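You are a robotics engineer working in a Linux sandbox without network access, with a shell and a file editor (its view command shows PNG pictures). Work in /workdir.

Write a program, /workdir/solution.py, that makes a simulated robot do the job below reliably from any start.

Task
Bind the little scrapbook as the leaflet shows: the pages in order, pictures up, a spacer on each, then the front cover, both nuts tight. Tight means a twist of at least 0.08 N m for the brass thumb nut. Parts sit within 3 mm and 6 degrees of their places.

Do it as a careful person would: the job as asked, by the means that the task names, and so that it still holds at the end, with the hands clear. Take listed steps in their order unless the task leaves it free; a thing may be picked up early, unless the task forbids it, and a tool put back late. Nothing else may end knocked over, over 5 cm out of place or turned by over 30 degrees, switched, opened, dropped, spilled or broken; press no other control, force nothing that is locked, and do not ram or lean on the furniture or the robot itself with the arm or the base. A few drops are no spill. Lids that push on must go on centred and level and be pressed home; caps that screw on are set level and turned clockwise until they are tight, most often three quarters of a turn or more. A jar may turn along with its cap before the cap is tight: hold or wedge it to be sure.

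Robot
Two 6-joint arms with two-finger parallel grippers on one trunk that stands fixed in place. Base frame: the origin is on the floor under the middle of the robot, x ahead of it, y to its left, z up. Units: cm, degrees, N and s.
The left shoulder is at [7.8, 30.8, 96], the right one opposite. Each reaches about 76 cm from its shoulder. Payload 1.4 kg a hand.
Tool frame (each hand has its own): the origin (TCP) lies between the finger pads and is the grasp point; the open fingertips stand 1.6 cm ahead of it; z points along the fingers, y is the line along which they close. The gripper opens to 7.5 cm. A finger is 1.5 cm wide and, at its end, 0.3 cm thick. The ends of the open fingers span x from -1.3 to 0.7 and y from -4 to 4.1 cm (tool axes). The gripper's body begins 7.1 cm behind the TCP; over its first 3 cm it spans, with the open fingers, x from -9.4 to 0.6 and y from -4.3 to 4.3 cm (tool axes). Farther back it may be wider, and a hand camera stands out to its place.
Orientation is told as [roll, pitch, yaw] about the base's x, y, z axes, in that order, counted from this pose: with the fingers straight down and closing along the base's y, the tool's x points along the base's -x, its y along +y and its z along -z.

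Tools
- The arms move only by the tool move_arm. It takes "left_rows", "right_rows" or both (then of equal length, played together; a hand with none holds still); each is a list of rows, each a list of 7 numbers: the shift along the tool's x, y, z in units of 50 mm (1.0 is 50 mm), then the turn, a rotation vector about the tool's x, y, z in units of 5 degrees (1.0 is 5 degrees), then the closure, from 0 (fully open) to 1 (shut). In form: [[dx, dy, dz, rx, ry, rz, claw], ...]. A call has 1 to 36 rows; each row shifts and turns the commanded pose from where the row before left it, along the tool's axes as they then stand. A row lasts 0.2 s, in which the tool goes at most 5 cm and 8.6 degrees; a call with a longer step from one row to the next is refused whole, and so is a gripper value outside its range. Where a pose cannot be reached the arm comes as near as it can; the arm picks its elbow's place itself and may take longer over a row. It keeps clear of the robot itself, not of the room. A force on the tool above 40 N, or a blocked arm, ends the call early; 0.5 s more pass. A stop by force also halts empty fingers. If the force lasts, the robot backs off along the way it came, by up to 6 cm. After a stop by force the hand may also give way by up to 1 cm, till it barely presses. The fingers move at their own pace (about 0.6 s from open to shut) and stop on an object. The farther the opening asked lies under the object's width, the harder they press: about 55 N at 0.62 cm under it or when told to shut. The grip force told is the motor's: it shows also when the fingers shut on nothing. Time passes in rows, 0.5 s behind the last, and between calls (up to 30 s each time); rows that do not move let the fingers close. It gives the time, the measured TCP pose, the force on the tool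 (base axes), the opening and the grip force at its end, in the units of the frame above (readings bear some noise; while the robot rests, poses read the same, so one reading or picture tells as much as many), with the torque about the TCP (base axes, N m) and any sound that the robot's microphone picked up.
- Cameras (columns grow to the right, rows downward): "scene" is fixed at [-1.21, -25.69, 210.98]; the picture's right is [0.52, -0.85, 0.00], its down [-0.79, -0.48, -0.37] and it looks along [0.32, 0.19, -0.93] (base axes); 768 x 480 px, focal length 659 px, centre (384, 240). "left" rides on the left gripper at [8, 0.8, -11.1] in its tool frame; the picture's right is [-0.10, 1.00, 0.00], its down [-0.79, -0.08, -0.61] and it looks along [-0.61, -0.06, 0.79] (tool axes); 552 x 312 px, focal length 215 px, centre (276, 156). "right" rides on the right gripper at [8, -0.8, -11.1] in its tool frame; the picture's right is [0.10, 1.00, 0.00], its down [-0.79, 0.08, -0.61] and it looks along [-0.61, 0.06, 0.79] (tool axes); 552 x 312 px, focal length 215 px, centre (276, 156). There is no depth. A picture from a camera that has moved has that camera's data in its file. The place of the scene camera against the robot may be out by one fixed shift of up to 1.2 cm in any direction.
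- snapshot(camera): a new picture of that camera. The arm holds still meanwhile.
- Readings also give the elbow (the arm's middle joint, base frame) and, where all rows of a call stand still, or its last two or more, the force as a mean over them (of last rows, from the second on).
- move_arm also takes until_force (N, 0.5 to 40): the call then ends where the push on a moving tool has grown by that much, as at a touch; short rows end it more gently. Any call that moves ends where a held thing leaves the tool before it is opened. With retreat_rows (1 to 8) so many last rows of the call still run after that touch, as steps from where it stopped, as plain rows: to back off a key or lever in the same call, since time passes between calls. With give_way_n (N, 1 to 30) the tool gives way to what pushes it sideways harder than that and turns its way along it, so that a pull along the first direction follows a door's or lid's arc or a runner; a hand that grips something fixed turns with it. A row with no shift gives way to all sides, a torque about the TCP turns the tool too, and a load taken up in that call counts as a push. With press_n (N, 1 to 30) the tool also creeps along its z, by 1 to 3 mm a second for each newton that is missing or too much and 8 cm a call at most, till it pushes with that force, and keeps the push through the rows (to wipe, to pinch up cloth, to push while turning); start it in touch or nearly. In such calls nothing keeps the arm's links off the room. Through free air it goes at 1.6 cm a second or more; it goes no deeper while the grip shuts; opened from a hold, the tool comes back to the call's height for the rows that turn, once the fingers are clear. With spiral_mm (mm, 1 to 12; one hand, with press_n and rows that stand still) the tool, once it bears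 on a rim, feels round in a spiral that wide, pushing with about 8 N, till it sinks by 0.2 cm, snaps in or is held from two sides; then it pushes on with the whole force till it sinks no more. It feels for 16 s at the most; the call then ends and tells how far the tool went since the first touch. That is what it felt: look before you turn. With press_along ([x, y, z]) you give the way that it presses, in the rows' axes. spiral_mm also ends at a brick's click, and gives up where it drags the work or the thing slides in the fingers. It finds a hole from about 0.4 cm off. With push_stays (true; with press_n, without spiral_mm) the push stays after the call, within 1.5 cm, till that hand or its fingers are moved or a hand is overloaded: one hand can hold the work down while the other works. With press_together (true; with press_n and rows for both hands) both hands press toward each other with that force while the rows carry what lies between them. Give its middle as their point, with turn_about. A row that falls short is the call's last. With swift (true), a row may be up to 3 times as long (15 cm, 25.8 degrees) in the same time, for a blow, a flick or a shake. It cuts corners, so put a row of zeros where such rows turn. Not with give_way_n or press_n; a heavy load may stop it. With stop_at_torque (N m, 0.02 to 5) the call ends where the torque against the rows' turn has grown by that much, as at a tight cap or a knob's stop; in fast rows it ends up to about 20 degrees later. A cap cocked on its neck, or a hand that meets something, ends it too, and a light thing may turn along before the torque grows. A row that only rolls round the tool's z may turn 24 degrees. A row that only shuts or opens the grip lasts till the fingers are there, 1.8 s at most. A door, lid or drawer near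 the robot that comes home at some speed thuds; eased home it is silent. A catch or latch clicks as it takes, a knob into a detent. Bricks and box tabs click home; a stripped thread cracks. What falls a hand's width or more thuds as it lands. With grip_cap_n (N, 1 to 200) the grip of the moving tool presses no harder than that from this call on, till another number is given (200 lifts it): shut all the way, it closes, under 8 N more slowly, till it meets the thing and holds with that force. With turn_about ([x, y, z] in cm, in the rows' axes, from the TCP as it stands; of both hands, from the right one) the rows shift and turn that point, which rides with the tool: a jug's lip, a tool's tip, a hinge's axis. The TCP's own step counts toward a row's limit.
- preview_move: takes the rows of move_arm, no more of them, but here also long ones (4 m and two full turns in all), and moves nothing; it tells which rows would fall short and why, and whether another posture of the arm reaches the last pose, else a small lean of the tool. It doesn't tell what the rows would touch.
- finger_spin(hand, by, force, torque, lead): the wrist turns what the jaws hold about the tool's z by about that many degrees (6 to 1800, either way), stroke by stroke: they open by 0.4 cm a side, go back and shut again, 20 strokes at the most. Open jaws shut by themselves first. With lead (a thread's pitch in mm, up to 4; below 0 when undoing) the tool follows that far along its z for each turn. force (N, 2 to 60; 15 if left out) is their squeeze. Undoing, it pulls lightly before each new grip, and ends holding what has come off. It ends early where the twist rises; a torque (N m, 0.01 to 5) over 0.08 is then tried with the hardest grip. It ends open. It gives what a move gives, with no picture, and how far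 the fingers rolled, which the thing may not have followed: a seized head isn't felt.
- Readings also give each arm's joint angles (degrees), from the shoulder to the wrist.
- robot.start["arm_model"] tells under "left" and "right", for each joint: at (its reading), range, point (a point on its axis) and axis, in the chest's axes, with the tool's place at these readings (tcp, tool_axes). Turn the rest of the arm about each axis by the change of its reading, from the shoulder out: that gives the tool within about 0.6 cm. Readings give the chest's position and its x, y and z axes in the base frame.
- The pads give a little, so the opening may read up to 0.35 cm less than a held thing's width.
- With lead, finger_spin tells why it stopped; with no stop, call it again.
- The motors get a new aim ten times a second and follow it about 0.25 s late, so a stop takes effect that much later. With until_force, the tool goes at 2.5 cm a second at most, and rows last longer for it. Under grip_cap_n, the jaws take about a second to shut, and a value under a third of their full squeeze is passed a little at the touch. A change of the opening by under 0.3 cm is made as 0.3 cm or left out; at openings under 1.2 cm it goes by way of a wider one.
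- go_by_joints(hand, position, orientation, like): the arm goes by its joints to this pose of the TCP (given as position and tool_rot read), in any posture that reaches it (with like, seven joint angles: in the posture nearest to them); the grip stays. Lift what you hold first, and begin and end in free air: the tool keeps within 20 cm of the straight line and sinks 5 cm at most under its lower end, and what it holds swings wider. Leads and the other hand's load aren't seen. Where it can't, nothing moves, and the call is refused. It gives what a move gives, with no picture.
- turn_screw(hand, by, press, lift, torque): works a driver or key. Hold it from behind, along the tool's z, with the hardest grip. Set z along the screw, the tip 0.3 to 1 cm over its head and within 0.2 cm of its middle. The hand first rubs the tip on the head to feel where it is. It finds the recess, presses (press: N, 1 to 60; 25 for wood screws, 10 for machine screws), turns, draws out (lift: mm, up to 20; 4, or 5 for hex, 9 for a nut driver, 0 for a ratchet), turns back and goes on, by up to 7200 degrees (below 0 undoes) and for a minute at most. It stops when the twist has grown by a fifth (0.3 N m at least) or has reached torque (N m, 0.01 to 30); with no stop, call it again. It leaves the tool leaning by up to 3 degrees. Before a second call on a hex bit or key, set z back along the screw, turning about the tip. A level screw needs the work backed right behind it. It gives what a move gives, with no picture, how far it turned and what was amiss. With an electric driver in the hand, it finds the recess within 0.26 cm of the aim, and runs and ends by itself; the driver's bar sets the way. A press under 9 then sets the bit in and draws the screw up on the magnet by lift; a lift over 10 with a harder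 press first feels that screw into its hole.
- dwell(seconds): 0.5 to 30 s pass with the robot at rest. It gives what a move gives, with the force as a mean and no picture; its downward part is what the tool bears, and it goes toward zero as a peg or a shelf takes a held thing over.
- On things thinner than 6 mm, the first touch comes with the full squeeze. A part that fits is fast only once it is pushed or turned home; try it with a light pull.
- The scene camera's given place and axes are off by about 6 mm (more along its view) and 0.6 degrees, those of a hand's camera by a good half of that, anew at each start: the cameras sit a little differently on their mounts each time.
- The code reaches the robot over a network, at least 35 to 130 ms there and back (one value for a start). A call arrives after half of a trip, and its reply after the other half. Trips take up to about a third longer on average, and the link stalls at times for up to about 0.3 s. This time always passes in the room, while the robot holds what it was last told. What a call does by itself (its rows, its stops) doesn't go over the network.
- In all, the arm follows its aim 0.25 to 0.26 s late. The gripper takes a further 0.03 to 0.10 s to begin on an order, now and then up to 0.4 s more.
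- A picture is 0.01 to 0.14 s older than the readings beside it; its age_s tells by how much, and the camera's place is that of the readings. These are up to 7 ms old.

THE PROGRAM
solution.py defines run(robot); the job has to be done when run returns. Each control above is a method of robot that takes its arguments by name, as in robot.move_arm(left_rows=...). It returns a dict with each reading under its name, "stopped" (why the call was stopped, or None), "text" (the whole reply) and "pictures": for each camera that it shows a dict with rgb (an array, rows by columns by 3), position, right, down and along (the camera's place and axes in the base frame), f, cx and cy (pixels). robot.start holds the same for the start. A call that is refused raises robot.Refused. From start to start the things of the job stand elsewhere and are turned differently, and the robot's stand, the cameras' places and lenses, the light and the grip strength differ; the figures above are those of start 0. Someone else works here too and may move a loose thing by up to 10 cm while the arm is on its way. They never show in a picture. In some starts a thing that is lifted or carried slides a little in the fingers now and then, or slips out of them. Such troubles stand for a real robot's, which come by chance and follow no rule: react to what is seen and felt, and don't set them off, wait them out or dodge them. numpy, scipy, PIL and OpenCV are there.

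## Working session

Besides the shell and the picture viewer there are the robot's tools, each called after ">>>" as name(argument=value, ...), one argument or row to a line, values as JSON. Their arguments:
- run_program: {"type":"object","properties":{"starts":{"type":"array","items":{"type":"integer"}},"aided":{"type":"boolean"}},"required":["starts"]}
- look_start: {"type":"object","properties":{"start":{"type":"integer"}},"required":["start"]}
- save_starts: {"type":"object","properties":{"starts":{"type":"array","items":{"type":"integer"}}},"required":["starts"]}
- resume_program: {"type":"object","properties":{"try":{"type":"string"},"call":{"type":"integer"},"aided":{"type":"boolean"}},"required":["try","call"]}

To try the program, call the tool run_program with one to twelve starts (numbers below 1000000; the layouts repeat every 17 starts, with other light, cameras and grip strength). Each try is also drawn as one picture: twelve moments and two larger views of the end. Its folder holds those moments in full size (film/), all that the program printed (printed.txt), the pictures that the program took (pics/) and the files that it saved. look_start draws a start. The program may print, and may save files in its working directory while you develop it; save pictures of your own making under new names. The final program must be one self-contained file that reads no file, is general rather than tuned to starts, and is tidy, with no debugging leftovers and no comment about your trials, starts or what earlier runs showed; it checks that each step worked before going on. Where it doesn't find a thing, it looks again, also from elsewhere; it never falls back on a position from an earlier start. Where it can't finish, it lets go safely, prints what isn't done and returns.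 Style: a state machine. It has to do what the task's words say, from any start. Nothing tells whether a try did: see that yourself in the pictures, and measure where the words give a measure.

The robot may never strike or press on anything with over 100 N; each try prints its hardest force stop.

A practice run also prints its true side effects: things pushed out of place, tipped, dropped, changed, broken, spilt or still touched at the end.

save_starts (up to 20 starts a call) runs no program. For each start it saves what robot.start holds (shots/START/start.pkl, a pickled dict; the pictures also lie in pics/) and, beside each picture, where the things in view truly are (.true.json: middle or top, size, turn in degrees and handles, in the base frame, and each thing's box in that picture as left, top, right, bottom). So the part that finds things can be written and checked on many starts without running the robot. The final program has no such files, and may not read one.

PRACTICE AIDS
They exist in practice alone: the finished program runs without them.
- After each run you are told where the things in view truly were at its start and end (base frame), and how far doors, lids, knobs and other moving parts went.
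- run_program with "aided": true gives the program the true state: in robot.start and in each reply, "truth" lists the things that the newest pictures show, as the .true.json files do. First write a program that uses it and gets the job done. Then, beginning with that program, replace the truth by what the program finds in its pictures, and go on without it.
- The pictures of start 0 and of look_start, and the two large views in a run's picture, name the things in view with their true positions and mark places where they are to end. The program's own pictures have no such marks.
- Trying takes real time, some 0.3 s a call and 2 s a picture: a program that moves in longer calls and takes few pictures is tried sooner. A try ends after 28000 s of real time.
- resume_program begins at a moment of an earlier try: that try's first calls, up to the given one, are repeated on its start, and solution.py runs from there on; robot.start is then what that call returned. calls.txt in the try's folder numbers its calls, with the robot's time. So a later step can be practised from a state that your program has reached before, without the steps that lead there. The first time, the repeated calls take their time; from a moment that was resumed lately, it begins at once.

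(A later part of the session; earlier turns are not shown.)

```bash
cd /workdir && cat src/g_plan.py
```

```text
# ---------------------------------------------------------------- planning

PAD = np.array([(x, 0, z) for x in np.arange(-2.2, 0.71, 0.05) for z in np.arange(0, 1.69, 0.04)
                if z < 1.95 - x and z < 2.2 + 1.05 * x])
FINGER = np.array([(x, y * (0.3 + 0.16 * (1.68 - z)), z) for y in (0, 1) for z in (1.68, 1.25, 0.5, -0.3, -1.2, -2.4, -4.5)
                   for x in np.linspace(max(z - 2.18, -7), min(1.95 - z, 0.7), int(3.8 - z))])
BODY = np.array([(x, y, z) for y in (-1, 0, 1) for x, y, z in (
    (9.7, 2.2 * y, -9.8), (11.2, 2.2 * y, -11.8), (6.3, 2.2 * y, -12.4), (-9.4, 5 * y, -7.1), (-5, 5 * y, -7.1),
    (0.8, 6 * y, -7.1), (-8.5, 4 * y, -16), (0, 4 * y, -16))])
TRAVEL_HEIGHT = BOOK_HEIGHT + POST_TOP + 4.5
NUT_OPENING, LONGEST_SWEEP = 3.0, 180
SPARE_SPOTS = ((-10.5, -6), (-10.5, -1), (-10.5, -11), (0, -33), (-13.5, 20))
LEANS, MOST_LEAN = range(-40, 41, 4), 48

Grip = collections.namedtuple('Grip', 'arm hold width opening')


def hand_turn(side, lean):
    """Fingers down, turned by side about the upright, and leant so that the camera goes down."""
    return turn(Z, side) @ turn(Y, -lean) @ FINGERS_DOWN


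def grip_pose(side, lean, tip_level, touch_level):
    """The tool over an origin, with the fingertips at one level and the pads' middle upright over it at another."""
    rot = hand_turn(side, lean)
    pad = PAD @ rot.T
    lift = tip_level - pad[:, 2].min()
    middle = pad[np.abs(pad[:, 2] + lift - touch_level) < 0.1].mean(0)
    return pose(rot, (-middle[0], -middle[1], lift))


def nut_grip(lean):
    return grip_pose(0, lean, 0.4, 0.8)


def cheapest(options, further):
    """The least total cost and its option. Options come with a first cost; further gives the rest for one of them."""
    best = np.inf, None
    for cost, option in sorted(options, key=lambda pair: pair[0]):
        if cost >= best[0]:
            break
        best = min(best, (cost + further(option), option), key=lambda pair: pair[0])
    return best


class Obstacles:
    """Boxes round what the hands must keep off: the things, the board, and the room beyond the board."""

    def __init__(self, scene, spare=None):
        boxes = [(body.pose, solid.corners) for body in scene.bodies if body is not spare for solid in body.shape.solids]
        boxes += [(scene.board.pose, np.array(corners)) for corners in (
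            [(BOARD[1] + 1.5, -60, -5), (60, 60, 25)], [(-10, BOARD[3] + 13, -5), (60, 90, 12)])]
        self.into = np.array([inv(place) for place, _ in boxes])
        self.low, self.high = (np.array([pick(corners, axis=0) for _, corners in boxes]) for pick in (np.min, np.max))

    def distance(self, points):
        local = points @ self.into[:, :3, :3].swapaxes(1, 2) + self.into[:, None, :3, 3]
        return np.maximum(self.low[:, None] - local, local - self.high[:, None]).max(2).min(0)

    def clear(self, tool, opening):
        """Whether the hand stays clear at a pose. The fingertips may come nearest."""
        fingers = np.vstack([(FINGER + opening / 2 * Y) * (1, side, 1) for side in (-1, 1)])
        margins = np.r_[np.clip(0.3 * (1.0 - fingers[:, 2]), 0.07, 0.4), np.full(len(BODY), 0.8)]
        return (self.distance(apply(tool, np.vstack([fingers, BODY]))) > margins).all()

    def ease(self, arm, tools, opening=OPEN):
        """The least joint room over some poses; below zero if one of them can't be taken."""
        room = min(arm.room(tool) for tool in tools)
        upright = all(tilt(tool @ pose(FINGERS_DOWN)) < MOST_LEAN for tool in tools)
        return room if room < 0 or upright and all(self.clear(tool, opening) for tool in tools) else -1


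def strain(room, least=3):
    return np.inf if room < least else max(0, 12 - room) ** 2 / 12


def over_posts(pitch, roll):
    """A flat part's pose in the book's axes, its lower hole at no height, its far end raised by pitch."""
    return pose(turn(X, -pitch) @ turn(Y, roll), (0, 0, HOLES[1, 0] * abs(np.sin(np.radians(roll)))))


def plan_threading(scene, obstacles, arm, part, hold, least=3):
    """The cheapest way to carry a flat part down the posts: the cost, and the part's pose at no height."""
    def further(course):
        tools = [scene.book.pose @ raised(course, height) @ hold for height in (POST_TOP + 0.6, scene.stack_top + 0.8)]
        return strain(obstacles.ease(arm, tools), least)

    ways = itertools.product((1, 4, 7), (0, -3, 3, -6, 6, -8, 8), (0,) if part.shape.long else (0, 180))
    return cheapest([((pitch / 4) ** 2 + (roll / 3) ** 2, over_posts(pitch, roll) @ pose(turn(Z, half)))
                     for pitch, roll, half in ways], further)


def plan_view(scene, arm, target, distance):
    """A pose from which the arm's camera has a point in the clear part of its picture, or None."""
    toward, obstacles = target - arm.shoulder, Obstacles(scene)
    facing, best = np.degrees(np.arctan2(toward[1], toward[0])), (np.inf, None)
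    for side, lean in itertools.product((0, -25, 25, -50, 50), (5, 15, 25, 35)):
        rot = hand_turn(facing + side, lean)
        tool = pose(rot, target - rot @ (arm.camera.anchor[:3, 3] + distance * unit(np.array([-0.36, 0, 0.93]))))
        room = obstacles.ease(arm, [tool]) if scene.board_known else arm.room(tool)
        best = min(best, (strain(room) + (side / 40) ** 2 + (lean / 20) ** 2, tool), key=lambda plan: plan[0])
    return best[1]


def plan_sweep(scene, obstacles, arm, post, hold, least=5):
    """The headings, first and last, through which the arm can turn a nut clockwise on a post."""
    sides = range(170, -171, -10)
    tools = ([scene.book.pose @ pose(turn(Z, side), post + height * Z) @ hold for height in (POST_TOP + 0.4, POST_TOP - 0.65)]
             for side in sides)
    free = [obstacles.ease(arm, pair, NUT_OPENING) >= least for pair in tools]
    runs = [[side for side, _ in run] for good, run in itertools.groupby(zip(sides, free), key=lambda pair: pair[1]) if good]
    run = max(runs, key=len, default=[0])
    spare = max(0, run[0] - run[-1] - LONGEST_SWEEP) / 2
    return run[0] - spare, run[-1] + spare


def sweep_cost(sweep, lean):
    first, last = sweep
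    return np.inf if first - last < 30 else 1000 / (first - last) + (lean / 25) ** 2


def plan_strokes(scene, nut, post):
    """The grip and sweep with which a nut on a post is screwed down in the fewest strokes."""
    obstacles = Obstacles(scene, nut)
    sweeps = {(arm, lean): plan_sweep(scene, obstacles, arm, post, nut_grip(lean))
              for arm, lean in itertools.product(scene.arms, range(5, 41, 5))}
    cost, way = cheapest([(way[0].name == 'left', way) for way in sweeps], lambda way: sweep_cost(sweeps[way], way[1]))
    if cost == np.inf:
        raise Setback('no hand can turn the nut')
    return Grip(way[0], nut_grip(way[1]), 2 * NUT_RADIUS, NUT_OPENING), sweeps[way]


def plan_squaring(scene, tip_level):
    """The grip, told in the book's axes, that closes on the long sides of the stack."""
    obstacles, width = Obstacles(scene), 2 * scene.back.shape.high[0]
    options = [((lean / 20) ** 2, Grip(arm, pose(at=-7 * Y) @ grip_pose(side, lean, tip_level, 1.6), width, OPEN))
               for arm, side, lean in itertools.product(scene.arms, (-90, 90), LEANS)]
    return cheapest(options, lambda grip: strain(obstacles.ease(
        grip.arm, [scene.book.pose @ raised(grip.hold, height) for height in (0, 3)])))[1]


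def grip_lines(part, any_line):
    """Where the fingers can close on a part: cost, a point at the part's underside, direction, width and thickness."""
    shape, place, width = part.shape, part.pose, 2 * part.shape.high[0]
    if shape.round:
        axis = place[:3, 2]
        ways = [turn(Z, side) @ X for side in range(0, 180, 15)] if abs(axis[2]) > 0.9 else [Z]
        return [(0, part.middle - 0.3 * np.hypot(*axis[:2]) * Z, unit(np.cross(axis, way)), width, 0) for way in ways]
    lines = [(0, place[:3, 3], place[:3, 0], width, shape.thickness)]
    if any_line and shape.long:
        lines += [(0, apply(place, along * Y), place[:3, 0], width, shape.high[2]) for along in (-2.5, -5, -8)]
    elif any_line:
        lines += [(3, place[:3, 3], place[:3, 1], 2 * shape.high[1], shape.thickness)]
    return lines + [(cost + 1, point - abs(way[2]) * width / 2 * Z, unit(way * (1, 1, 0)), width * np.hypot(*way[:2]), thickness)
                    for cost, point, way, width, thickness in lines if any_line and abs(way[2]) > 0.08]


def grips(scene, obstacles, part, leans, any_line):
    """The grips that can be taken on a part, each with its cost and lean."""
    for cost, point, way, width, thickness in grip_lines(part, any_line):
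        if abs(way[2]) > 0.6:
            continue
        across = unit(np.cross(Z, way))
        axes = pose(np.c_[way, across, np.cross(way, across)], point)
        openings = (min(OPEN, width + 2.4), width + 1)
        sizes = list(itertools.product(np.arange(-0.12, thickness - 0.02, 0.11), openings))
        for arm, side, lean in itertools.product(scene.arms, (-90, 90), leans):
            tool = axes @ grip_pose(side, lean, 0, 0.35)
            room = min(arm.room(tool), arm.room(raised(tool, 1.5)))
            for tip, opening in sizes if room > 3 else ():
                if all(obstacles.clear(raised(tool, tip + height), opening) for height in (0, 1.5)):
                    yield (cost + strain(room) + 6 * tip + 2 * (opening < openings[0]) + 1, lean,
                           Grip(arm, inv(part.pose) @ raised(tool, tip), width, opening))
                    break


def plan_flat_grip(scene, part):
    """The grip with which a flat part is best taken straight to the posts; the camera should face their near side."""
    obstacles = Obstacles(scene, part)
    options = [(cost + ((lean - 8) / 10) ** 2 + 6 * part.shape.long * (grip.hold[1, 0] < 0), grip)
               for cost, lean, grip in grips(scene, obstacles, part, LEANS, False)]
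    return cheapest(options, lambda grip: plan_threading(scene, obstacles, grip.arm, part, grip.hold)[0])[1]


def plan_nut_grip(scene, nut, post):
    """The grip with which an upright nut is best taken straight to a post."""
    if tilt(nut.pose) > 10:
        return None
    obstacles = Obstacles(scene, nut)
    turning = functools.cache(lambda arm, lean: 0.3 * sweep_cost(plan_sweep(scene, obstacles, arm, post, nut_grip(lean)), 3 * lean))
    options = [(cost + ((heading(nut.pose @ grip.hold @ pose(FINGERS_DOWN)) - 30) / 60) ** 2, (grip, lean))
               for cost, lean, grip in grips(scene, obstacles, nut, range(0, 41, 5), False)]
    cost, way = cheapest(options, lambda way: turning(way[0].arm, way[1]))
    return way and way[0]


def plan_set_down(scene, obstacles, part, grip):
    """The cheapest way to set a held part down, level and the right way round if it can be: cost and the tool's pose."""
    shape, options = part.shape, []
    corners = np.vstack([solid.corners for solid in shape.solids])
    outline = np.array(list(itertools.product(*(np.linspace(low - 0.5, high + 0.5, int(high - low) + 3)
                                                for low, high in zip(shape.low[:2], shape.high[:2])), [0])))
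    for side, lean in itertools.product(range(-150, 181, 30), LEANS):
        rot = hand_turn(side, lean) @ grip.hold[:3, :3].T
        slope, askew = tilt(rot), abs(heading(rot)) * (not shape.round)
        if not shape.round and not shape.long:
            slope, askew = min(slope, 180 - slope), min(askew, 180 - askew)
        cost, rise = (slope + askew) / 8 + (lean / 40) ** 2, 0.1 - (corners @ rot[2]).min()
        options += [(cost + 3 + 0.1 * index, pose(rot, (*(spot - rot[:2] @ shape.middle), BOARD_LEVEL + rise)))
                    for index, spot in enumerate(SPARE_SPOTS)]
        if slope < 5 and askew < 5 and not shape.round:
            options += [(cost, pose(rot, (*spot, REST_LEVEL + rise))) for spot in (LONG_RESTS if shape.long else SHORT_RESTS)]

    def further(place):
        tool = scene.board.pose @ raised(place, 0.1) @ grip.hold
        cost = strain(obstacles.ease(grip.arm, [tool, raised(tool, 2)], grip.width + 1.4))
        floor = apply(place, outline) * (1, 1, 0) + (apply(place, corners)[:, 2].min() + 0.25) * Z
        return cost if cost < np.inf and obstacles.distance(apply(scene.board.pose, floor)).min() > 0.3 else np.inf

    cost, place = cheapest(options, further)
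    return cost, place if place is None else scene.board.pose @ place @ grip.hold


def plan_relay_grip(scene, part):
    """The grip with which a part that lies badly is best set down anew. A forward lean lets the camera see a nut's face."""
    obstacles = Obstacles(scene, part)
    options = [(cost + (lean / 40) ** 2 + 2 * (lean < 0), grip) for cost, lean, grip in grips(scene, obstacles, part, LEANS[::2], True)]
    best_turn = lambda grip: min(tilt(hand_turn(0, lean) @ grip.hold[:3, :3].T) for lean in LEANS) / 8 * part.shape.round
    options = sorted([(cost + best_turn(grip), grip) for cost, grip in options], key=lambda pair: pair[0])[:25]
    return cheapest(options, lambda grip: plan_set_down(scene, obstacles, part, grip)[0] - best_turn(grip))[1]
```

```bash
cd /workdir && sed -n 1,290p src/h_job.py
```

```text
# ---------------------------------------------------------------- the job

ORDER = [name for colour in PAGES for name in (colour + ' page', 'spacer')]
ORDER += ['front cover', 'nut', 'nut', 'retightening', 'squaring']
TABLE_SPOTS = ((47, 6), (47, -12), (38, 15), (56, 0), (38, -25))
BOARD_SPOTS = ((-3, 18), (-3, -14), (-3, -33))
OUTER_SPOTS = ((-14, -8), (6, 2), (4, -24), (-14, -32), (2, -46), (-14, 20), (4, 30), (-14, -48))
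SQUARING_SQUEEZE, FLAT_SQUEEZE, NUT_SQUEEZE, TIGHT_TWIST = 8, 14, 40, 0.15
MOST_SETBACKS, MOST_ATTEMPTS, MOST_STROKES = 14, 24, 90


def note(*words):
    pass


class Job:
    """The state machine: each state does one step, checks it and names the next state."""

    def __init__(self, robot):
        self.robot, self.scene = robot, Scene(robot)
        self.todo, self.setbacks, self.chance = list(ORDER), 0, np.random.default_rng(0)
        self.part = self.arm = self.grip = self.after_pick = self.last_place = self.course = self.sweep = None
        self.drift, self.turned, self.strokes, self.firm_strokes = np.zeros(3), 0, 0, 0
        self.state = self.start

    def run(self):
        while self.state:
            note('STATE', self.state.__name__, self.part and self.part.name)
            try:
                self.state = self.state()
            except (Setback, self.robot.Refused) as setback:
                note('SETBACK', setback)
                self.setbacks += 1
                if self.setbacks == MOST_SETBACKS:
                    print(f'Giving up: {setback}.')
                self.state = self.recover if self.setbacks < MOST_SETBACKS + 3 else None
        print('Not done: ' + ', '.join(self.todo) if self.todo else 'The scrapbook is bound.')

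    # ---- looking

    def look(self):
        """Looks with the working hand, and tells whether the part at hand is seen."""
        self.scene.look(self.arm, self.part)
        return self.part is None or self.scene.sees(self.part)

    def expect(self, where):
        if not self.look():
            raise Setback(f'the {self.part.name} is not seen {where}')

    def scan(self, spot, distance=32):
        """Looks at a spot for all that is not found yet; after setbacks, from other sides too."""
        scene = self.scene
        spot = spot + self.chance.uniform(-1, 1, 3) * (1, 1, 0) * min(self.setbacks // 2 * 2, 6)
        arms = sorted(scene.arms, key=lambda arm: np.linalg.norm(spot - arm.shoulder), reverse=self.setbacks % 4 == 3)
        views = [(arm, tool) for arm in arms if (tool := plan_view(scene, arm, spot, distance)) is not None]
        if not views:
            return
        arm, tool = views[0]
        self.use(arm)
        arm.travel(tool, TRAVEL_HEIGHT, OPEN)
        view = scene.look(arm) if scene.board_known else scene.find_board(arm.photograph())
        if not scene.board_known:
            return
        scene.review(view)
        if self.part and not self.part.known:
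            searches = [scene.search_posts] + [scene.search] * (not self.part.shape.round) + [scene.search_fallen]
            any(search(view, self.part) for search in searches)
        for part in scene.parts:
            if not part.known:
                scene.search(view, part)
        note('scan', arm.fingers_found, [part.name for part in scene.parts if not part.known])

    @property
    def post(self):
        """The foot of the post for the nut at hand: the one that it sits on, or else the farther free one."""
        if self.part.frame.parent is self.scene.book:
            return HOLES[int(self.part.frame.local[0, 3] > 0)]
        return HOLES[int(not any(nut.bound and nut.frame.local[0, 3] > 0 for nut in self.scene.nuts))]

    def hole_offsets(self):
        """Where the holes of the part at hand are, each told from the foot of its post."""
        place = self.scene.in_book(self.part)
        if self.part.shape.round:
            return place[None, :3, 3] - self.post
        return np.array(sorted(apply(place, HOLES), key=lambda hole: hole[0])) - HOLES

    def off_middle(self):
        return self.hole_offsets().mean(0) * (1, 1, 0)

    def holes(self, aside=0):
        """How far the holes miss their posts sideways, and the heights of the lower and the upper one."""
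        offsets = self.hole_offsets() + aside
        note('holes', offsets.mean(0), offsets[:, 2].max() - offsets[:, 2].min(), self.scene.matches.get(self.part), self.arm.reply[self.arm.name + '_contact_force'][2])
        return np.hypot(*offsets[:, :2].T).max(), offsets[:, 2].min(), offsets[:, 2].max()

    def seated(self):
        miss, _, high = self.holes()
        return miss < 0.3 and high < self.scene.stack_top + 0.25 and tilt(self.scene.in_book(self.part)) < 4

    def on_posts(self):
        miss, _, high = self.holes()
        return miss < 0.3 and high < POST_TOP - 0.35

    def threaded(self):
        """Whether the nut at hand may have caught its thread; all the more so if it is not seen well."""
        miss, low, _ = self.holes()
        doubt = 0.3 * (self.scene.matches.get(self.part, 0) < GOOD_MATCH)
        return miss < 0.3 + doubt and low < POST_TOP + 0.1 + doubt

    # ---- moving

    def park(self, arm):
        side = np.sign(arm.shoulder[1])
        arm.travel(pose(hand_turn(0, 10), (30, 37 * side, 94)), TRAVEL_HEIGHT + 3)

    def use(self, arm):
        if self.arm not in (None, arm):
            self.park(self.arm)
        self.arm = arm

    def take(self, grip):
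        if grip is None:
            raise Setback(f'no hand can reach for the {self.todo[0]}')
        self.use(grip.arm)
        self.grip = grip

    def lift(self, height=2.6):
        self.arm.shift(height * Z)

    def come_over(self, tool, height, opening=None):
        self.arm.travel(self.arm.within_reach(raised(tool, height)), TRAVEL_HEIGHT, opening)
        self.arm.confirm_aim()

    def come_down(self, frame, hold, hover, tolerance):
        """Lines the hand up over a pose that is told against a frame, then lowers it there."""
        arm = self.arm
        for _ in range(5):
            arm.approach(raised(frame.pose @ hold, hover))
            self.expect('under the hand')
            miss = change_between(arm.pose, raised(frame.pose @ hold, hover))[:3]
            note('hover', miss, self.scene.matches.get(self.part))
            if np.linalg.norm(miss) < tolerance:
                break
        for _ in range(3):
            self.lift(change_between(arm.pose, frame.pose @ hold)[2])
            self.expect('at the hand')
            miss = change_between(arm.pose, frame.pose @ hold)[:3]
            note('down', miss, self.scene.matches.get(self.part))
            if miss[2] > -0.15:
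                break
        if np.linalg.norm(miss) > 0.5:
            raise Setback('the hand does not come down where it should')

    def tool_for(self, height):
        """The tool's pose that has the held part on its course over the posts, at a height."""
        return self.scene.book.pose @ pose(at=height * Z - self.drift) @ self.course @ inv(self.part.frame.local)

    def plan_course(self):
        scene, hold, obstacles = self.scene, inv(self.part.frame.local), Obstacles(self.scene, self.part)
        if self.part.shape.round:
            ahead = pose(turn(Z, -heading(hold @ pose(FINGERS_DOWN))))
            self.sweep = plan_sweep(scene, obstacles, self.arm, self.post, ahead @ hold, 3)
            cost, self.course = sweep_cost(self.sweep, 0), pose(turn(Z, self.sweep[0]), self.post) @ ahead
        else:
            cost, self.course = plan_threading(scene, obstacles, self.arm, self.part, hold, 0)
        note('course', cost, self.course, self.sweep)
        if cost == np.inf:
            self.after_pick = self.set_down
            raise Setback(f'the posts are out of reach with this grip on the {self.part.name}')

    def align(self, clearance):
        """Brings the held part to a clearance over the posts. Gives its holes' miss sideways and their true clearance."""
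        self.arm.approach(self.tool_for(POST_TOP + clearance))
        self.expect('in the hand')
        miss, low, _ = self.holes(self.drift)
        return miss, low - POST_TOP

    def push_down(self, depth, aside=np.zeros(3)):
        note('push', depth, aside)
        self.arm.shift(self.scene.book.pose[:3, :3] @ aside - depth * Z)
        self.part.loosen(0.02, 2)
        self.look()

    def learn_drift(self, before):
        """A push that has missed tells how the hand strays sideways on its way down."""
        self.drift = np.clip(0.4 * self.drift + 0.6 * (self.off_middle() - before), -0.12, 0.12)

    def gauge(self, lowest, highest):
        """Pictures tell badly how far a held part is from the camera; the height at which it meets a post tells it."""
        low, ray = self.holes()[1], unit(self.part.middle - self.arm.camera.pose[:3, 3])
        if not lowest < low < highest and self.scene.matches.get(self.part, 0) > GOOD_MATCH:
            correction = self.arm.pose[:3, :3].T @ ray * np.clip((POST_TOP - 0.08 - low) / ray[2], -0.65, 0.65)
            self.part.frame.anchor = pose(at=correction) @ self.part.frame.anchor

    def twist(self, degrees, aside=np.zeros(3)):
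        """Turns the hand clockwise about the post, pressing lightly. Tells whether the twist rose."""
        arm, axis = self.arm, pose(at=apply(self.scene.book.pose, self.post))
        start = pose(at=self.scene.book.pose[:3, :3] @ aside) @ arm.pose
        angles = np.linspace(0, degrees, int(abs(degrees) / 7.5) + 2)[1:]
        firm = False
        try:
            arm.glide([raised(axis @ pose(turn(Z, -angle)) @ inv(axis) @ start, -0.7) for angle in angles],
                      grip=NUT_SQUEEZE, stop_at_torque=TIGHT_TWIST)
        except Stopped:
            firm = 'torque' in (arm.reply['stopped'] or '')
            if not firm:
                raise
        if abs(arm.width - 2 * NUT_RADIUS) > 0.3:
            raise Setback('the fingers do not hold the nut')
        self.turned = (heading(start @ inv(arm.pose)) - degrees / 2 + 180) % 360 - 180 + degrees / 2
        note('twist', self.turned, arm.width, firm, arm.reply[arm.name + '_wrist_torque'][2])
        return firm

    def grip_for(self, side, height=0.0):
        """The tool's pose round the nut on its post."""
        return self.scene.book.pose @ pose(turn(Z, side), self.post + (self.part.frame.local[2, 3] + height) * Z) @ self.grip.hold

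    def done(self):
        self.todo.pop(0)
        self.part, self.last_place, self.setbacks = None, None, 0
        self.strokes = self.firm_strokes = 0
        return self.choose

    # ---- states: finding and taking a part

    def start(self):
        for arm in self.scene.arms:
            arm.confirm_aim()
            self.park(arm)
        return self.survey

    def survey(self):
        for spot in TABLE_SPOTS:
            if not self.scene.board_known:
                self.scan(np.array([*spot, BOOK_HEIGHT]))
        if not self.scene.board_known:
            raise Setback('the book is not found')
        for spot in BOARD_SPOTS:
            self.scan(apply(self.scene.board.pose, (*spot, 0)))
        return self.choose

    def choose(self):
        scene = self.scene
        if not self.todo:
            return self.finish
        if self.todo[0] == 'squaring':
            return self.square
        if self.part is None and self.todo[0] == 'retightening':
            self.part, self.firm_strokes = max(scene.nuts, key=lambda nut: nut.frame.local[0, 3]), 1
        elif self.part is None:
            self.part = min((part for part in scene.parts if part.name == self.todo[0] and not part.bound),
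                            key=lambda part: (not part.known, not part.level_known, np.linalg.norm(part.frame.local[:2, 3])))
        part = self.part
        if not part.known:
            return self.find
        self.last_place = part.middle
        if part.frame.parent is scene.book and (part.shape.round or self.seated()):
            return self.reach_nut if part.shape.round else self.check_seat
        grip = plan_nut_grip(scene, part, self.post) if part.shape.round else plan_flat_grip(scene, part)
        self.after_pick = self.carry if grip else self.set_down
        grip = grip or plan_relay_grip(scene, part)
        if grip is None:
            part.forget()
        self.take(grip)
        note('grip', self.arm.name, self.after_pick.__name__, self.grip.hold, self.grip.width, self.grip.opening)
        return self.pick

    def find(self):
        """Looks where the part at hand was last, and then farther and farther round."""
        board, book = self.scene.board.pose, apply(self.scene.book.pose, -3 * Y)
        spots = [book] + [apply(board, (*spot, 0)) for spot in BOARD_SPOTS + OUTER_SPOTS]
        last = book if self.last_place is None else np.r_[self.last_place[:2], BOOK_HEIGHT]
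        for index, spot in enumerate([last] + sorted(spots, key=lambda spot: np.linalg.norm(spot - last))):
            self.scan(spot, 32 if index else 26)
            if self.part is None or self.part.known:
                return self.inspect
        raise Setback(f'the {self.part.name} is not found')

    def inspect(self):
        """Looks from two more sides at a part that is not plainly lying flat, to tell its height."""
        for aside in (-6 * Y, 6 * Y):
            if self.part and self.part.frame.parent is self.scene.board and not self.part.level_known:
                self.scan(self.part.middle + aside, 24)
        return self.choose

    def pick(self):
        scene, arm, part, grip = self.scene, self.arm, self.part, self.grip
        self.come_over(part.pose @ grip.hold, 4, grip.opening)
        view = scene.look(arm, part)
        if not scene.confirm(view, part):
```

```bash
cd /workdir && sed -n 290,520p src/h_job.py; cat dev/wrap.py dev/build.sh dev/x.py
```

```text
        if not scene.confirm(view, part):
            raise Setback(f'the {part.name} does not lie as it seemed to')
        self.come_down(part.frame, grip.hold, 1.3, 0.16 if part.shape.round else 0.22)
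        arm.grip(NUT_SQUEEZE if part.shape.round else FLAT_SQUEEZE)
        closing = np.abs(part.frame.parent.pose[:3, :3].T @ arm.pose[:3, 1])
        part.frame.loosen(0.15 * closing + (0.02, 0.02, 0), 0 if part.shape.round else (0.5, 0.5, 2))
        self.look()
        note('shut', arm.width, arm.reply[arm.name + '_finger_force'], part.frame.local, scene.matches.get(part))
        if abs(arm.width - grip.width) > 0.4:
            part.forget()
            raise Setback(f'the fingers did not close on the {part.name}')
        part.frame.hand_to(arm)
        part.frame.anchor = pose(at=-apply(part.frame.local, grip.hold[:3, 3])[1] * Y) @ part.frame.anchor
        part.level_known = False
        if not part.shape.round and self.on_posts():
            return self.lower
        self.lift()
        self.expect('in the hand')
        note('lifted', arm.width, inv(part.frame.local) @ inv(grip.hold), scene.matches.get(part))
        return self.after_pick

    def set_down(self):
        """Lays the held part on a free place, to take it anew. A nut is turned toward upright on the way."""
        scene, arm, part = self.scene, self.arm, self.part
        grip = self.grip._replace(hold=inv(part.frame.local))
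        cost, tool = plan_set_down(scene, Obstacles(scene, part), part, grip)
        if tool is None:
            raise Setback(f'there is no place for the {part.name}')
        hold = inv(scene.board.pose) @ tool
        note('set down', cost, hold @ inv(grip.hold))
        self.come_over(tool, 2)
        for _ in range(2):
            arm.approach(raised(scene.board.pose @ hold, 0.6))
            self.look()
        self.lift(change_between(arm.pose, scene.board.pose @ hold)[2])
        arm.release(min(grip.width + 1.4, OPEN))
        self.last_place = part.middle
        part.forget()
        self.lift()
        self.setbacks += 1
        return self.find if self.setbacks < MOST_SETBACKS else self.finish

    def carry(self):
        self.drift = np.zeros(3)
        self.plan_course()
        self.come_over(self.tool_for(POST_TOP), 2)
        if self.part.shape.round:
            self.part.shape = CROWN
        self.expect('in the hand')
        self.plan_course()
        return self.set_nut if self.part.shape.round else self.thread

    # ---- states: flat parts

    def thread(self):
        planned = self.part.frame.local
        for attempt in range(MOST_ATTEMPTS):
            if tilt(inv(planned) @ self.part.frame.local) > 6:
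                return self.carry
            miss, clearance = self.align(0.35)
            if miss > 0.08 + 0.005 * min(attempt, 10) or not 0.03 < clearance < 0.6:
                continue
            before = self.off_middle()
            self.push_down(clearance + 0.9)
            miss, low, high = self.holes()
            if miss < 0.2 and high > POST_TOP - 0.35 and (low < POST_TOP - 0.15 or low > POST_TOP + 0.1):
                self.push_down(0.6)
            if self.on_posts():
                return self.lower
            self.learn_drift(before)
            self.gauge(0, POST_TOP + 0.2)
        raise Setback(f'the {self.part.name} does not go on the posts')

    def lower(self):
        """Lets the part go just over the stack, and if it can be, past the posts' shoulders, on which it might hang."""
        scene, part = self.scene, self.part
        goal = np.clip(POST_SHOULDER - 0.35, scene.stack_top + 0.25, scene.stack_top + 0.6)
        if self.holes()[1] > goal + 0.1:
            self.push_down(self.holes()[1] - goal, -self.off_middle())
        half = 180 * round(heading(scene.in_book(part)) / 180)
        self.arm.release(OPEN)
        part.frame.put(scene.book, pose(turn(Z, half), scene.stack_top * Z), spread((0.05, 0.05, 0.08), 1))
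        self.lift()
        return self.check_seat

    def check_seat(self):
        scene, part = self.scene, self.part
        self.last_place = part.middle
        scene.shake_book()
        view = scene.look(self.arm, part)
        if not (scene.sees(part) and scene.coloured(view, part, 0.05) and self.seated()):
            part.forget()
            raise Setback(f'the {part.name} does not lie on the stack')
        place = part.frame.local
        note('released', place, scene.matches.get(part))
        part.frame.put(scene.book, pose(turn(Z, heading(place)), (*place[:2, 3], scene.stack_top)), spread(0.03, (0.3, 0.3, 0.6)))
        part.bound = True
        return self.done()

    def square(self):
        """The holes leave the pages some play: a light pinch on their long sides lines them all up."""
        scene, front = self.scene, self.scene.stack[-1]
        self.take(plan_squaring(scene, 0.65 + 0.12 * (self.setbacks % 3)))
        self.come_over(scene.book.pose @ self.grip.hold, 4, OPEN)
        self.look()
        self.come_down(scene.book, self.grip.hold, 2.4, 0.2)
        self.arm.grip(SQUARING_SQUEEZE)
        closed = abs(self.arm.width - self.grip.width) < 0.3
        note('pinch', self.arm.width)
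        self.arm.release(OPEN)
        self.lift(4)
        for part in scene.stack:
            part.frame.put(scene.book, pose(turn(Z, 180 * round(heading(part.frame.local) / 180)), part.frame.local[2, 3] * Z),
                           spread((0.04, 0.04, 0.03), (0.3, 0.3, 1.2)))
        scene.shake_book()
        scene.look(self.arm, front)
        note('squared', scene.book.local, front.frame.local, scene.matches.get(front))
        if not closed or not scene.sees(front) or abs(apply(inv(scene.book.pose), front.middle)[0]) > 0.15:
            raise Setback('the stack is not squared')
        return self.done()

    # ---- states: nuts

    def set_nut(self):
        """The thread catches as soon as the nut meets the post; lifting it after that would lift the book."""
        for attempt in range(MOST_ATTEMPTS):
            miss, clearance = self.align(0.6)
            if not self.threaded() and (miss > 0.06 + 0.005 * min(attempt, 10) or clearance > 0.8):
                continue
            before = self.off_middle()
            self.push_down(POST_TOP + clearance - THREAD_START + 0.6)
            if self.holes()[1] > POST_TOP + 0.08:
                self.push_down(0.6)
            self.learn_drift(before)
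            self.gauge(THREAD_START - 0.18, POST_TOP + 0.08)
            if self.threaded():
                return self.start_thread
        raise Setback('the nut does not come over its post')

    def start_thread(self):
        nut, post = self.part, self.post
        self.twist(self.sweep[0] - self.sweep[1], -self.off_middle())
        self.scene.shake_book()
        self.look()
        if self.holes()[0] > 0.35:
            self.twist(-self.turned)
            raise Setback('the nut has not caught its thread')
        self.arm.release(NUT_OPENING)
        nut.frame.put(self.scene.book, pose(at=post + THREAD_START * Z), spread((0.02, 0.02, 0.05), (1, 1, 0)))
        self.lift()
        return self.reach_nut

    def reach_nut(self):
        scene, nut = self.scene, self.part
        nut.bound, self.last_place = True, nut.middle
        scene.shake_book()
        grip, self.sweep = plan_strokes(scene, nut, self.post)
        self.take(grip)
        note('strokes', self.arm.name, self.sweep, tilt(grip.hold @ pose(FINGERS_DOWN)), nut.frame.local)
        self.come_over(self.grip_for(self.sweep[0] - 30), 2, NUT_OPENING)
        if not self.look():
            nut.forget()
            raise Setback('the nut is not on its post')
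        self.arm.approach(self.grip_for(self.sweep[0] - 30, 1.2))
        return self.regrip

    def regrip(self):
        arm, first = self.arm, self.sweep[0]
        for attempt in range(8):
            now = heading(inv(self.scene.book.pose) @ arm.pose @ inv(self.grip.hold))
            back = [first - 10, first - 20] * int(now > first - 20)
            sides = np.r_[back, np.linspace(min(now, first - 20), first, int(max(first - now, 20) / 7.5) + 2)[1:]]
            arm.glide([self.grip_for(side, 0.3 * min(1, (first - side) / 25)) for side in sides])
            self.look()
            miss = change_between(self.grip_for(first), arm.pose)[:3]
            note('back', miss, self.part.frame.local[:3, 3], self.scene.matches.get(self.part))
            if np.hypot(*miss[:2]) < min(0.18 + 0.07 * attempt, 0.4) and abs(miss[2]) < min(0.22 + 0.03 * attempt, 0.32):
                return self.stroke
        raise Setback('the fingers do not come round the nut')

    def stroke(self):
        arm, nut = self.arm, self.part
        firm = self.twist(self.sweep[0] - self.sweep[1])
        arm.release(NUT_OPENING)
        arm.confirm_aim(after_rows=120)
        self.strokes += 1
        self.firm_strokes = 0 if not firm else 1 if self.turned > 30 else self.firm_strokes + 1
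        nut.frame.anchor = raised(nut.frame.anchor, -THREAD_PITCH * self.turned / 360)
        nut.frame.loosen((0, 0, 0.01), 0)
        self.scene.shake_book()
        if self.firm_strokes >= 2:
            return self.check_tight
        if self.strokes > MOST_STROKES:
            raise Setback('the nut does not come tight')
        return self.regrip

    def check_tight(self):
        self.lift()
        self.part.frame.loosen((0, 0, 0.1), 0)
        self.expect('on its post')
        note('tight', self.strokes)
        if self.holes()[1] > self.scene.stack_top + 0.25:
            raise Setback('the nut is firm but not down on the cover')
        return self.done()

    # ---- states: ending and recovering

    def finish(self):
        if self.arm:
            self.park(self.arm)

    def recover(self):
        """Gets the hand into free air. A part that it still holds is tried again or set down; one that is gone is sought."""
        arm, part, giving_up = self.arm, self.part, self.setbacks >= MOST_SETBACKS
        if arm is None:
            return None if giving_up else self.start
        arm.play([arm.aim])
        if (part and part.held and arm.opening == 0 and abs(arm.width - self.grip.width) < 0.4
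                and not (part.shape.round and self.threaded()) and self.setbacks <= MOST_SETBACKS):
            arm.rise(TRAVEL_HEIGHT)
            return self.after_pick if self.setbacks % 3 and not giving_up and self.look() else self.set_down
        if part and part.held:
            self.last_place = part.middle
            part.forget()
        arm.play([arm.joints + arm.droop], [arm.opening or min(arm.width + 1.4, OPEN)])
        arm.rise(TRAVEL_HEIGHT)
        return self.finish if giving_up else self.find if self.scene.board_known else self.survey


def run(robot):
    Job(robot).run()


# ================= development wrapper (not part of the final program)
import pickle, time, traceback, io, os
_LOG = []; _NOTES = []; _T = [0.0]; _JOB = [None]; _STATES = {}; _BASE = [0]
def _fmt(w):
    if isinstance(w, np.ndarray):
        if w.shape == (4, 4): w = np.r_[w[:3, 3], np.degrees(Rotation.from_matrix(w[:3, :3]).as_rotvec())]
        return '[' + ' '.join(f'{x:.2f}' for x in w.ravel()) + ']'
    if isinstance(w, (float, np.floating)): return f'{w:.2f}'
    return str(w)
def _shapes(scene):
    return [b.shape for b in scene.fixture + scene.parts + [f for a in scene.arms for f in a.fingers + [a.palm]] if not getattr(b.shape, 'round', 0) or b not in scene.parts] + [NUT, CROWN]
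def _dump(job):
    ids = {id(s): i for i, s in enumerate(_shapes(job.scene))}
    class P(pickle.Pickler):
        def persistent_id(s, o):
            if o is job.robot: return ('robot', 0)
            if isinstance(o, type) and globals().get(o.__name__) is o and o.__module__ == Job.__module__: return ('cls', o.__name__)
            if id(o) in ids: return ('shape', ids[id(o)])
            if isinstance(o, np.ndarray) and o.dtype == np.uint8 and o.ndim == 3: return ('none', 0)
    f = io.BytesIO(); P(f).dump(job); return f.getvalue()
def _load(data, robot, first):
    class R: start = first
    shapes = _shapes(Scene(R))
    class U(pickle.Unpickler):
        def persistent_load(s, p):
            return dict(robot=lambda: robot, cls=lambda: globals()[p[1]], shape=lambda: shapes[p[1]], none=lambda: None)[p[0]]()
    job = U(io.BytesIO(data)).load()
    fresh = Job(R)
    for old, new in [(job, fresh), (job.scene, fresh.scene), *zip(job.scene.arms, fresh.scene.arms), *zip(job.scene.parts, fresh.scene.parts)]:
        for k, v in new.__dict__.items(): old.__dict__.setdefault(k, v)
    return job
def note(*words):
    call = _BASE[0] + len(_LOG) - 1
    if words[0] == 'STATE' and _JOB[0] is not None: _STATES[call] = _dump(_JOB[0])
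    if words[0] == 'holes' and _NOTES and _NOTES[-1].split(' ', 2)[2] == ' '.join(_fmt(w) for w in words): return
    _NOTES.append(f'{call} {_T[0]:.0f}s ' + ' '.join(_fmt(w) for w in words))
class _Logged:
    def __init__(s, robot):
        s.r, s.start, s.Refused = robot, robot.start, robot.Refused
        _LOG.append(dict(name='start', args={}, res=robot.start))
    def __getattr__(s, n):
        def f(**k):
            try: r = getattr(s.r, n)(**k)
            except s.Refused as e:
                _LOG.append(dict(name=n, args=k, res=None, refused=str(e))); note('REFUSED', n, str(e)[:200]); raise
            _T[0] = r.get('time_s', _T[0])
            _LOG.append(dict(name=n, args=k, res=r)); return r
        return f
def run(robot):
    t = time.time(); live = type(robot).__name__ != 'Replay'; first = robot.start
    try:
        logged = _Logged(robot); resume = globals().get('RESUME')
        if resume:
            saved = pickle.load(open(f'/workdir/runs/{resume[0]}/states.pkl', 'rb')); first = saved['first']
            _JOB[0] = _load(saved[resume[1]], logged, first); _BASE[0] = resume[1]
        else: _JOB[0] = Job(logged)
        globals().get('experiment', Job.run)(_JOB[0])
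    except Exception:
        _NOTES.append(traceback.format_exc()); print(traceback.format_exc()[-600:])
    finally:
        if live:
            for entry in _LOG[1:]:
                for picture in ((entry['res'] or {}).get('pictures') or {}).values():
                    picture['rgb'] = cv2.imencode('.png', picture['rgb'])[1]
            pickle.dump(_LOG, open('log.pkl', 'wb')); open('notes.txt', 'w').write('\n'.join(_NOTES) + '\n')
            pickle.dump(dict(_STATES, first=first), open('states.pkl', 'wb'))
            print('real', round(time.time() - t), 'sim', _T[0], 'calls', len(_LOG), 'todo', len(_JOB[0].todo), 'setbacks', sum('SETBACK' in n for n in _NOTES))
#!/bin/bash
# build.sh [extra.py] : development build
cd /workdir; cat src/*.py $1 dev/wrap.py > solution.py; python -m py_compile solution.py && wc -l solution.py
RESUME = ('032_start200036', 365)
def experiment(job):
    arm = job.arm; d0 = arm.droop.copy(); rng = np.random.default_rng(1); tool = job.tool_for(POST_TOP + 0.9)
    def approach(scale, rows, clip):
        goal = arm.joints_for(tool)
        stroke = goal - arm.joints_for(arm.within_reach(raised(tool, 2.0)))
        way = np.where(stroke < -0.05, -1, 1)
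        stroke = way * np.maximum(np.abs(stroke), LEAST_STROKE) * scale
        aim = goal + arm.droop + way * FRICTION
        arm.play([aim - share * stroke for share in (0.5, 1, *np.linspace(1, 0, rows) ** 2)])
        arm.photograph(); arm.practice += 1
        arm.droop = np.clip(arm.droop + max(0.3, 0.7 / arm.practice) * (goal - arm.joints), -clip, clip)
        miss = change_between(arm.pose_for(goal), arm.pose)[:3]
        note('try', miss, (arm.joints - goal)[1:4], arm.droop[1:4]); return miss
    for name, scale, rows in (('same', lambda: 1, 9), ('dither', lambda: rng.uniform(1, 1.6), 9), ('long', lambda: 2, 9), ('long slow', lambda: 2, 15), ('long quick', lambda: 2, 6), ('same', lambda: 1, 9)):
        arm.droop, arm.practice = d0.copy(), 0
        arm.play([arm.joints_for(raised(tool, 1.5)) + d0]); arm.confirm_aim(); note('VARIANT', name)
        m = np.array([approach(scale(), rows, 5) for _ in range(18)])[2:]
        print(name, m.mean(0).round(2), m.std(0).round(2), 'hits', (np.hypot(m[:, 0], m[:, 1]) < .1).sum(), arm.droop.round(1))
```

```bash
cd /workdir && echo > dev/x.py && dev/build.sh dev/x.py && cat dev/tn.py dev/sp.py dev/ov.py dev/crops.py dev/sb.sh && dev/sb.sh runs/032_start200031
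```

```text
2087 solution.py
"""tn.py RUN a b name: compact notes with the truth of the nearest thing of that name, against the back's holes"""
import sys,re,pickle,numpy as np
d='/workdir/runs/'+sys.argv[1];L=pickle.load(open(d+'/log.pkl','rb'));a,b=int(sys.argv[2]),int(sys.argv[3]);nm=sys.argv[4];skip=sys.argv[5] if len(sys.argv)>5 else 'STATE|course|scan|push|merit'
back=None;seen=set()
for l in open(d+'/notes.txt'):
    if not l.split() or not l.split()[0].isdigit(): continue
    c=int(l.split()[0]);t=(L[c]['res'] or {}).get('truth') or []
    back=next((x for x in t if 'back' in x['name']),back)
    if a<=c<=b and not re.search(skip,l) and l not in seen:
        seen.add(l);o=np.array([back['centre'][0],back['centre'][1]+4.72,75.4]);m=[x for x in t if nm in x['name']];s=''
        if m:
            x=max(m,key=lambda x:x['centre'][2]);r=np.radians(x['yaw']+90);arm={'spacer':0,'nut':0,'front':4.75}.get(nm,4.7)
            s=f"{(np.array(x['centre'])-o+arm*np.array([-np.sin(r),np.cos(r),0])).round(1)} y{x['yaw']:.0f} t{x['tilt']} bk t{back['tilt']}"
        print(re.sub(r' \d+s ',' ',l.strip(),count=1)[:90].replace('0.','.'),'|',s)
"""sp.py RUN a b pattern: changes of the truth of things"""
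import sys,re,pickle
d='/workdir/runs/'+sys.argv[1];L=pickle.load(open(d+'/log.pkl','rb'));a,b=int(sys.argv[2]),int(sys.argv[3]);pat=sys.argv[4]
last=None
for c in range(a,min(b+1,len(L))):
    t=(L[c]['res'] or {}).get('truth') or [];t=t['things'] if isinstance(t,dict) else t
    s=' | '.join(f"{x['name'].split()[0]} {x['centre'][0]} {x['centre'][1]} {x['centre'][2]} y{x['yaw']:.0f} t{x['tilt']}" for x in t if re.search(pat,x['name']))
    if s and s!=last: print(c,s);last=s
"""ov.py RUN calls [scale] [cols] [box]: overlays with the belief saved at the next STATE note after each picture, or tracked"""
exec(open('/workdir/dev/track.py').read())
run=sys.argv[1];calls=eval(sys.argv[2]);S=int(sys.argv[3]) if len(sys.argv)>3 else 2;cols=int(sys.argv[4]) if len(sys.argv)>4 else 1;box=eval(sys.argv[5]) if len(sys.argv)>5 else None
d='/workdir/runs/'+run;log=load_log(d);st=pickle.load(open(d+'/states.pkl','rb'));keys=sorted(k for k in st if k!='first');base=keys[0];ims=[]
for c in calls:
    e=log[c-base];assert e['name']=='snapshot',(c,e['name'])
    stub=Stub();stub.entry=e;job=_load(st[max(k for k in keys if k<=c)],stub,st['first']);sc=job.scene;arm=sc.arms[e['args']['camera']=='right']
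    if c in keys: arm.reply=e['res'] if arm.name+'_width' in e['res'] else arm.reply;view=arm.photograph();view.balance(sc.bodies+sc.covers)
    else:
        for cc,job,arm in track(run,max(k for k in keys if k<=c),c):
            sc=job.scene
            try: view=sc.look(arm,job.part)
            except Setback as s: print(cc,s);view=arm.photograph()
    print(c,{b.name:round(m,2) for b,m in sc.matches.items()},rel(sc.book.local),job.part and rel(sc.in_book(job.part)))
    im=draw(sc,view,S,box);cv2.putText(im,str(c),(5,20),0,.6,(0,255,255),2);ims.append(im)
sheet(ims,'/workdir/v/a.png',cols)
"""crops.py RUN calls box scale cols [gain]"""
import sys,numpy as np
exec(open('/workdir/dev/logs.py').read())
d='/workdir/runs/'+sys.argv[1];L=load_log(d);base=int(open(d+'/notes.txt').readline().split()[0]) if False else None
src=open(d+'/solution.py').read();base=int(src.split('RESUME = (')[1].split(',')[1].split(')')[0]) if 'RESUME = (' in src else 0
box=eval(sys.argv[3]);S=float(sys.argv[4]);cols=int(sys.argv[5]);g=float(sys.argv[6]) if len(sys.argv)>6 else 1.3;ims=[]
for c in eval(sys.argv[2]):
    if L[c-base]['name']!='snapshot': continue
    im=list(L[c-base]['res']['pictures'].values())[0]['rgb'][box[1]:box[3],box[0]:box[2],::-1]
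    im=cv2.resize(np.clip(im*g,0,255).astype('uint8'),None,fx=S,fy=S,interpolation=cv2.INTER_CUBIC);cv2.putText(im,str(c),(5,20),0,.6,(0,255,255),2);ims.append(im)
while len(ims)%cols: ims.append(ims[0]*0)
cv2.imwrite('/workdir/v/a.png',np.vstack([np.hstack(ims[i:i+cols]) for i in range(0,len(ims),cols)]))
#!/bin/bash
for r in "$@"; do echo "== $r"; awk '/ STATE /{st=$4" "$5" "$6} /SETBACK|GONE|Traceback/{print $0" <"st">"}' $r/notes.txt | cut -c1-150
awk '/ STATE /{if(st=="thread"||st=="set_nut"||st=="lower"&&p>1) printf "%s%s:%d/%d ", (st=="lower"?"L-":""), substr(nm,1,5), ($1-c0)/2-p, p; st=$4; nm=$5; c0=$1;p=0} /push/{p++}' $r/notes.txt; echo; grep -E "tight [0-9]|pinch" $r/notes.txt | cut -d' ' -f3- | tr '\n' ';'; echo; done
== runs/032_start200031
178 246s SETBACK the left hand has lost its hold <carry yellow page>
252 347s SETBACK the spacer is not seen in the hand <thread spacer >
282 383s SETBACK the spacer is not seen in the hand <thread spacer >
313 422s SETBACK the spacer does not lie on the stack <check_seat spacer >
327 446s SETBACK the spacer does not lie as it seemed to <pick spacer >
337 460s SETBACK no hand can reach for the spacer <choose spacer >
349 484s GONE spacer 0.14 [-0.78 -1.66 1.24 68.75 -0.77 -1.02] <inspect spacer >
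409 620s SETBACK a picture shows nothing that is known <thread spacer >
412 625s SETBACK there is no place for the spacer <set_down spacer >
416 629s SETBACK there is no place for the spacer <set_down spacer >
420 636s SETBACK there is no place for the spacer <set_down spacer >
423 642s SETBACK there is no place for the spacer <set_down spacer >
427 646s SETBACK there is no place for the spacer <set_down spacer >
431 652s SETBACK there is no place for the spacer <set_down spacer >
434 658s SETBACK there is no place for the spacer <set_down spacer >
438 662s SETBACK there is no place for the spacer <set_down spacer >
441 668s SETBACK there is no place for the spacer <set_down spacer >
blue:9/2 space:1/0 space:18/21 yello:8/3 space:1/0 space:1/0 space:5/4 space:1/0 space:6/1 space:20/0 space:1/0 
```

```bash
cd /workdir && awk '$1>=300 && $1<=420' runs/032_start200031/notes.txt | grep -v holes | cut -c1-200 | head -120
```

```text
306 416s push 1.20 [0.00 0.00 0.00]
308 418s STATE lower spacer
308 418s push 1.42 [-0.01 -0.06 -0.00]
312 422s STATE check_seat spacer
313 422s SETBACK the spacer does not lie on the stack
313 422s STATE recover spacer
317 427s STATE find spacer
319 430s FOUND spacer 0.76 [-21.49 44.33 -0.12 2.90 3.92 -92.83] 4.30 11
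319 430s FOUND spacer 0.84 [-21.52 44.32 -0.13 -2.86 4.25 -90.53] 4.56 11
319 430s scan True []
319 430s STATE inspect spacer
322 438s FOLLOWED spacer 0.40 0.92 [-0.39 -0.79 -0.82 0.07 0.95 0.07]
322 438s scan True []
324 442s FOLLOWED spacer 0.53 0.89 [-0.15 0.08 -0.43 0.05 0.23 0.06]
324 442s scan True []
324 442s STATE choose spacer
324 442s grip left set_down [-0.03 -1.83 0.48 -82.15 82.15 59.95] 5.60 7.50
324 442s STATE pick spacer
327 446s merit 0.58 0.68
327 446s SETBACK the spacer does not lie as it seemed to
327 446s STATE recover spacer
331 451s STATE find spacer
333 453s FOUND spacer 0.93 [11.24 17.67 -0.45 13.61 14.83 86.03] 18.24 1
333 453s scan True []
333 453s STATE inspect spacer
335 458s FOLLOWED spacer 0.33 0.94 [0.42 -0.37 -0.23 0.01 0.33 -0.03]
335 458s scan True []
337 460s scan True []
337 460s STATE choose spacer
337 460s SETBACK no hand can reach for the spacer
337 460s STATE recover spacer
341 464s STATE find spacer
343 466s FOUND spacer 0.79 [-0.80 -1.53 1.30 71.79 -0.56 -0.52] 71.75 11
343 466s FOUND spacer 0.91 [-0.82 -1.70 1.23 68.81 -0.75 -1.07] 68.76 11
343 466s scan True []
343 466s STATE inspect spacer
346 475s scan True []
349 484s GONE spacer 0.14 [-0.78 -1.66 1.24 68.75 -0.77 -1.02]
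349 484s FOUND spacer 0.93 [-0.01 -1.49 1.43 1.01 0.14 -0.51] 0.98 11
349 484s FOUND spacer 0.99 [-0.07 -1.34 1.68 2.69 4.17 -2.82] 4.90 11
349 484s scan True []
349 484s STATE choose spacer
350 493s grip right carry [0.01 -0.39 1.54 -115.56 115.56 21.88] 5.60 7.50
350 493s STATE pick spacer
353 498s merit 1.00 1.10
355 501s hover [-0.03 -0.04 0.02] 0.99
357 502s down [0.05 -0.03 0.01] 0.96
359 505s shut 5.59 11.10 [-0.06 -1.44 1.44 -1.69 0.19 -0.31] 0.81
361 508s lifted 5.59 [-0.01 -0.06 -0.41 0.70 0.38 0.24] 0.77
361 508s STATE carry spacer
361 508s course 0.06 [0.00 0.00 0.00 -1.00 0.00 0.00] None
364 512s course 0.06 [0.00 0.00 0.00 -1.00 0.00 0.00] None
364 512s STATE thread spacer
390 575s FOLLOWED spacer 0.18 0.84 [-0.02 -0.00 -0.18 -0.00 0.01 0.01]
392 580s FOLLOWED spacer 0.61 0.84 [-0.01 0.01 -0.11 -0.00 0.02 0.01]
398 595s FOLLOWED spacer 0.62 0.79 [-0.02 0.01 -0.04 -0.01 0.02 0.01]
400 600s FOLLOWED spacer 0.59 0.88 [0.02 -0.00 -0.14 -0.00 0.04 0.00]
404 611s FOLLOWED spacer 0.23 0.92 [-0.11 0.01 -0.10 -0.00 0.05 0.00]
404 611s STATE carry spacer
404 611s course 0.06 [0.00 0.00 0.00 -1.00 0.00 0.00] None
407 616s FOLLOWED spacer 0.53 0.95 [-0.11 -0.00 -0.01 0.01 0.06 -0.02]
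407 616s course 0.06 [0.00 0.00 0.00 -1.00 0.00 0.00] None
407 616s STATE thread spacer
409 620s SETBACK a picture shows nothing that is known
409 620s STATE recover spacer
412 625s STATE set_down spacer
412 625s SETBACK there is no place for the spacer
412 625s STATE recover spacer
416 629s STATE set_down spacer
416 629s SETBACK there is no place for the spacer
416 629s STATE recover spacer
420 636s STATE set_down spacer
420 636s SETBACK there is no place for the spacer
420 636s STATE recover spacer
```

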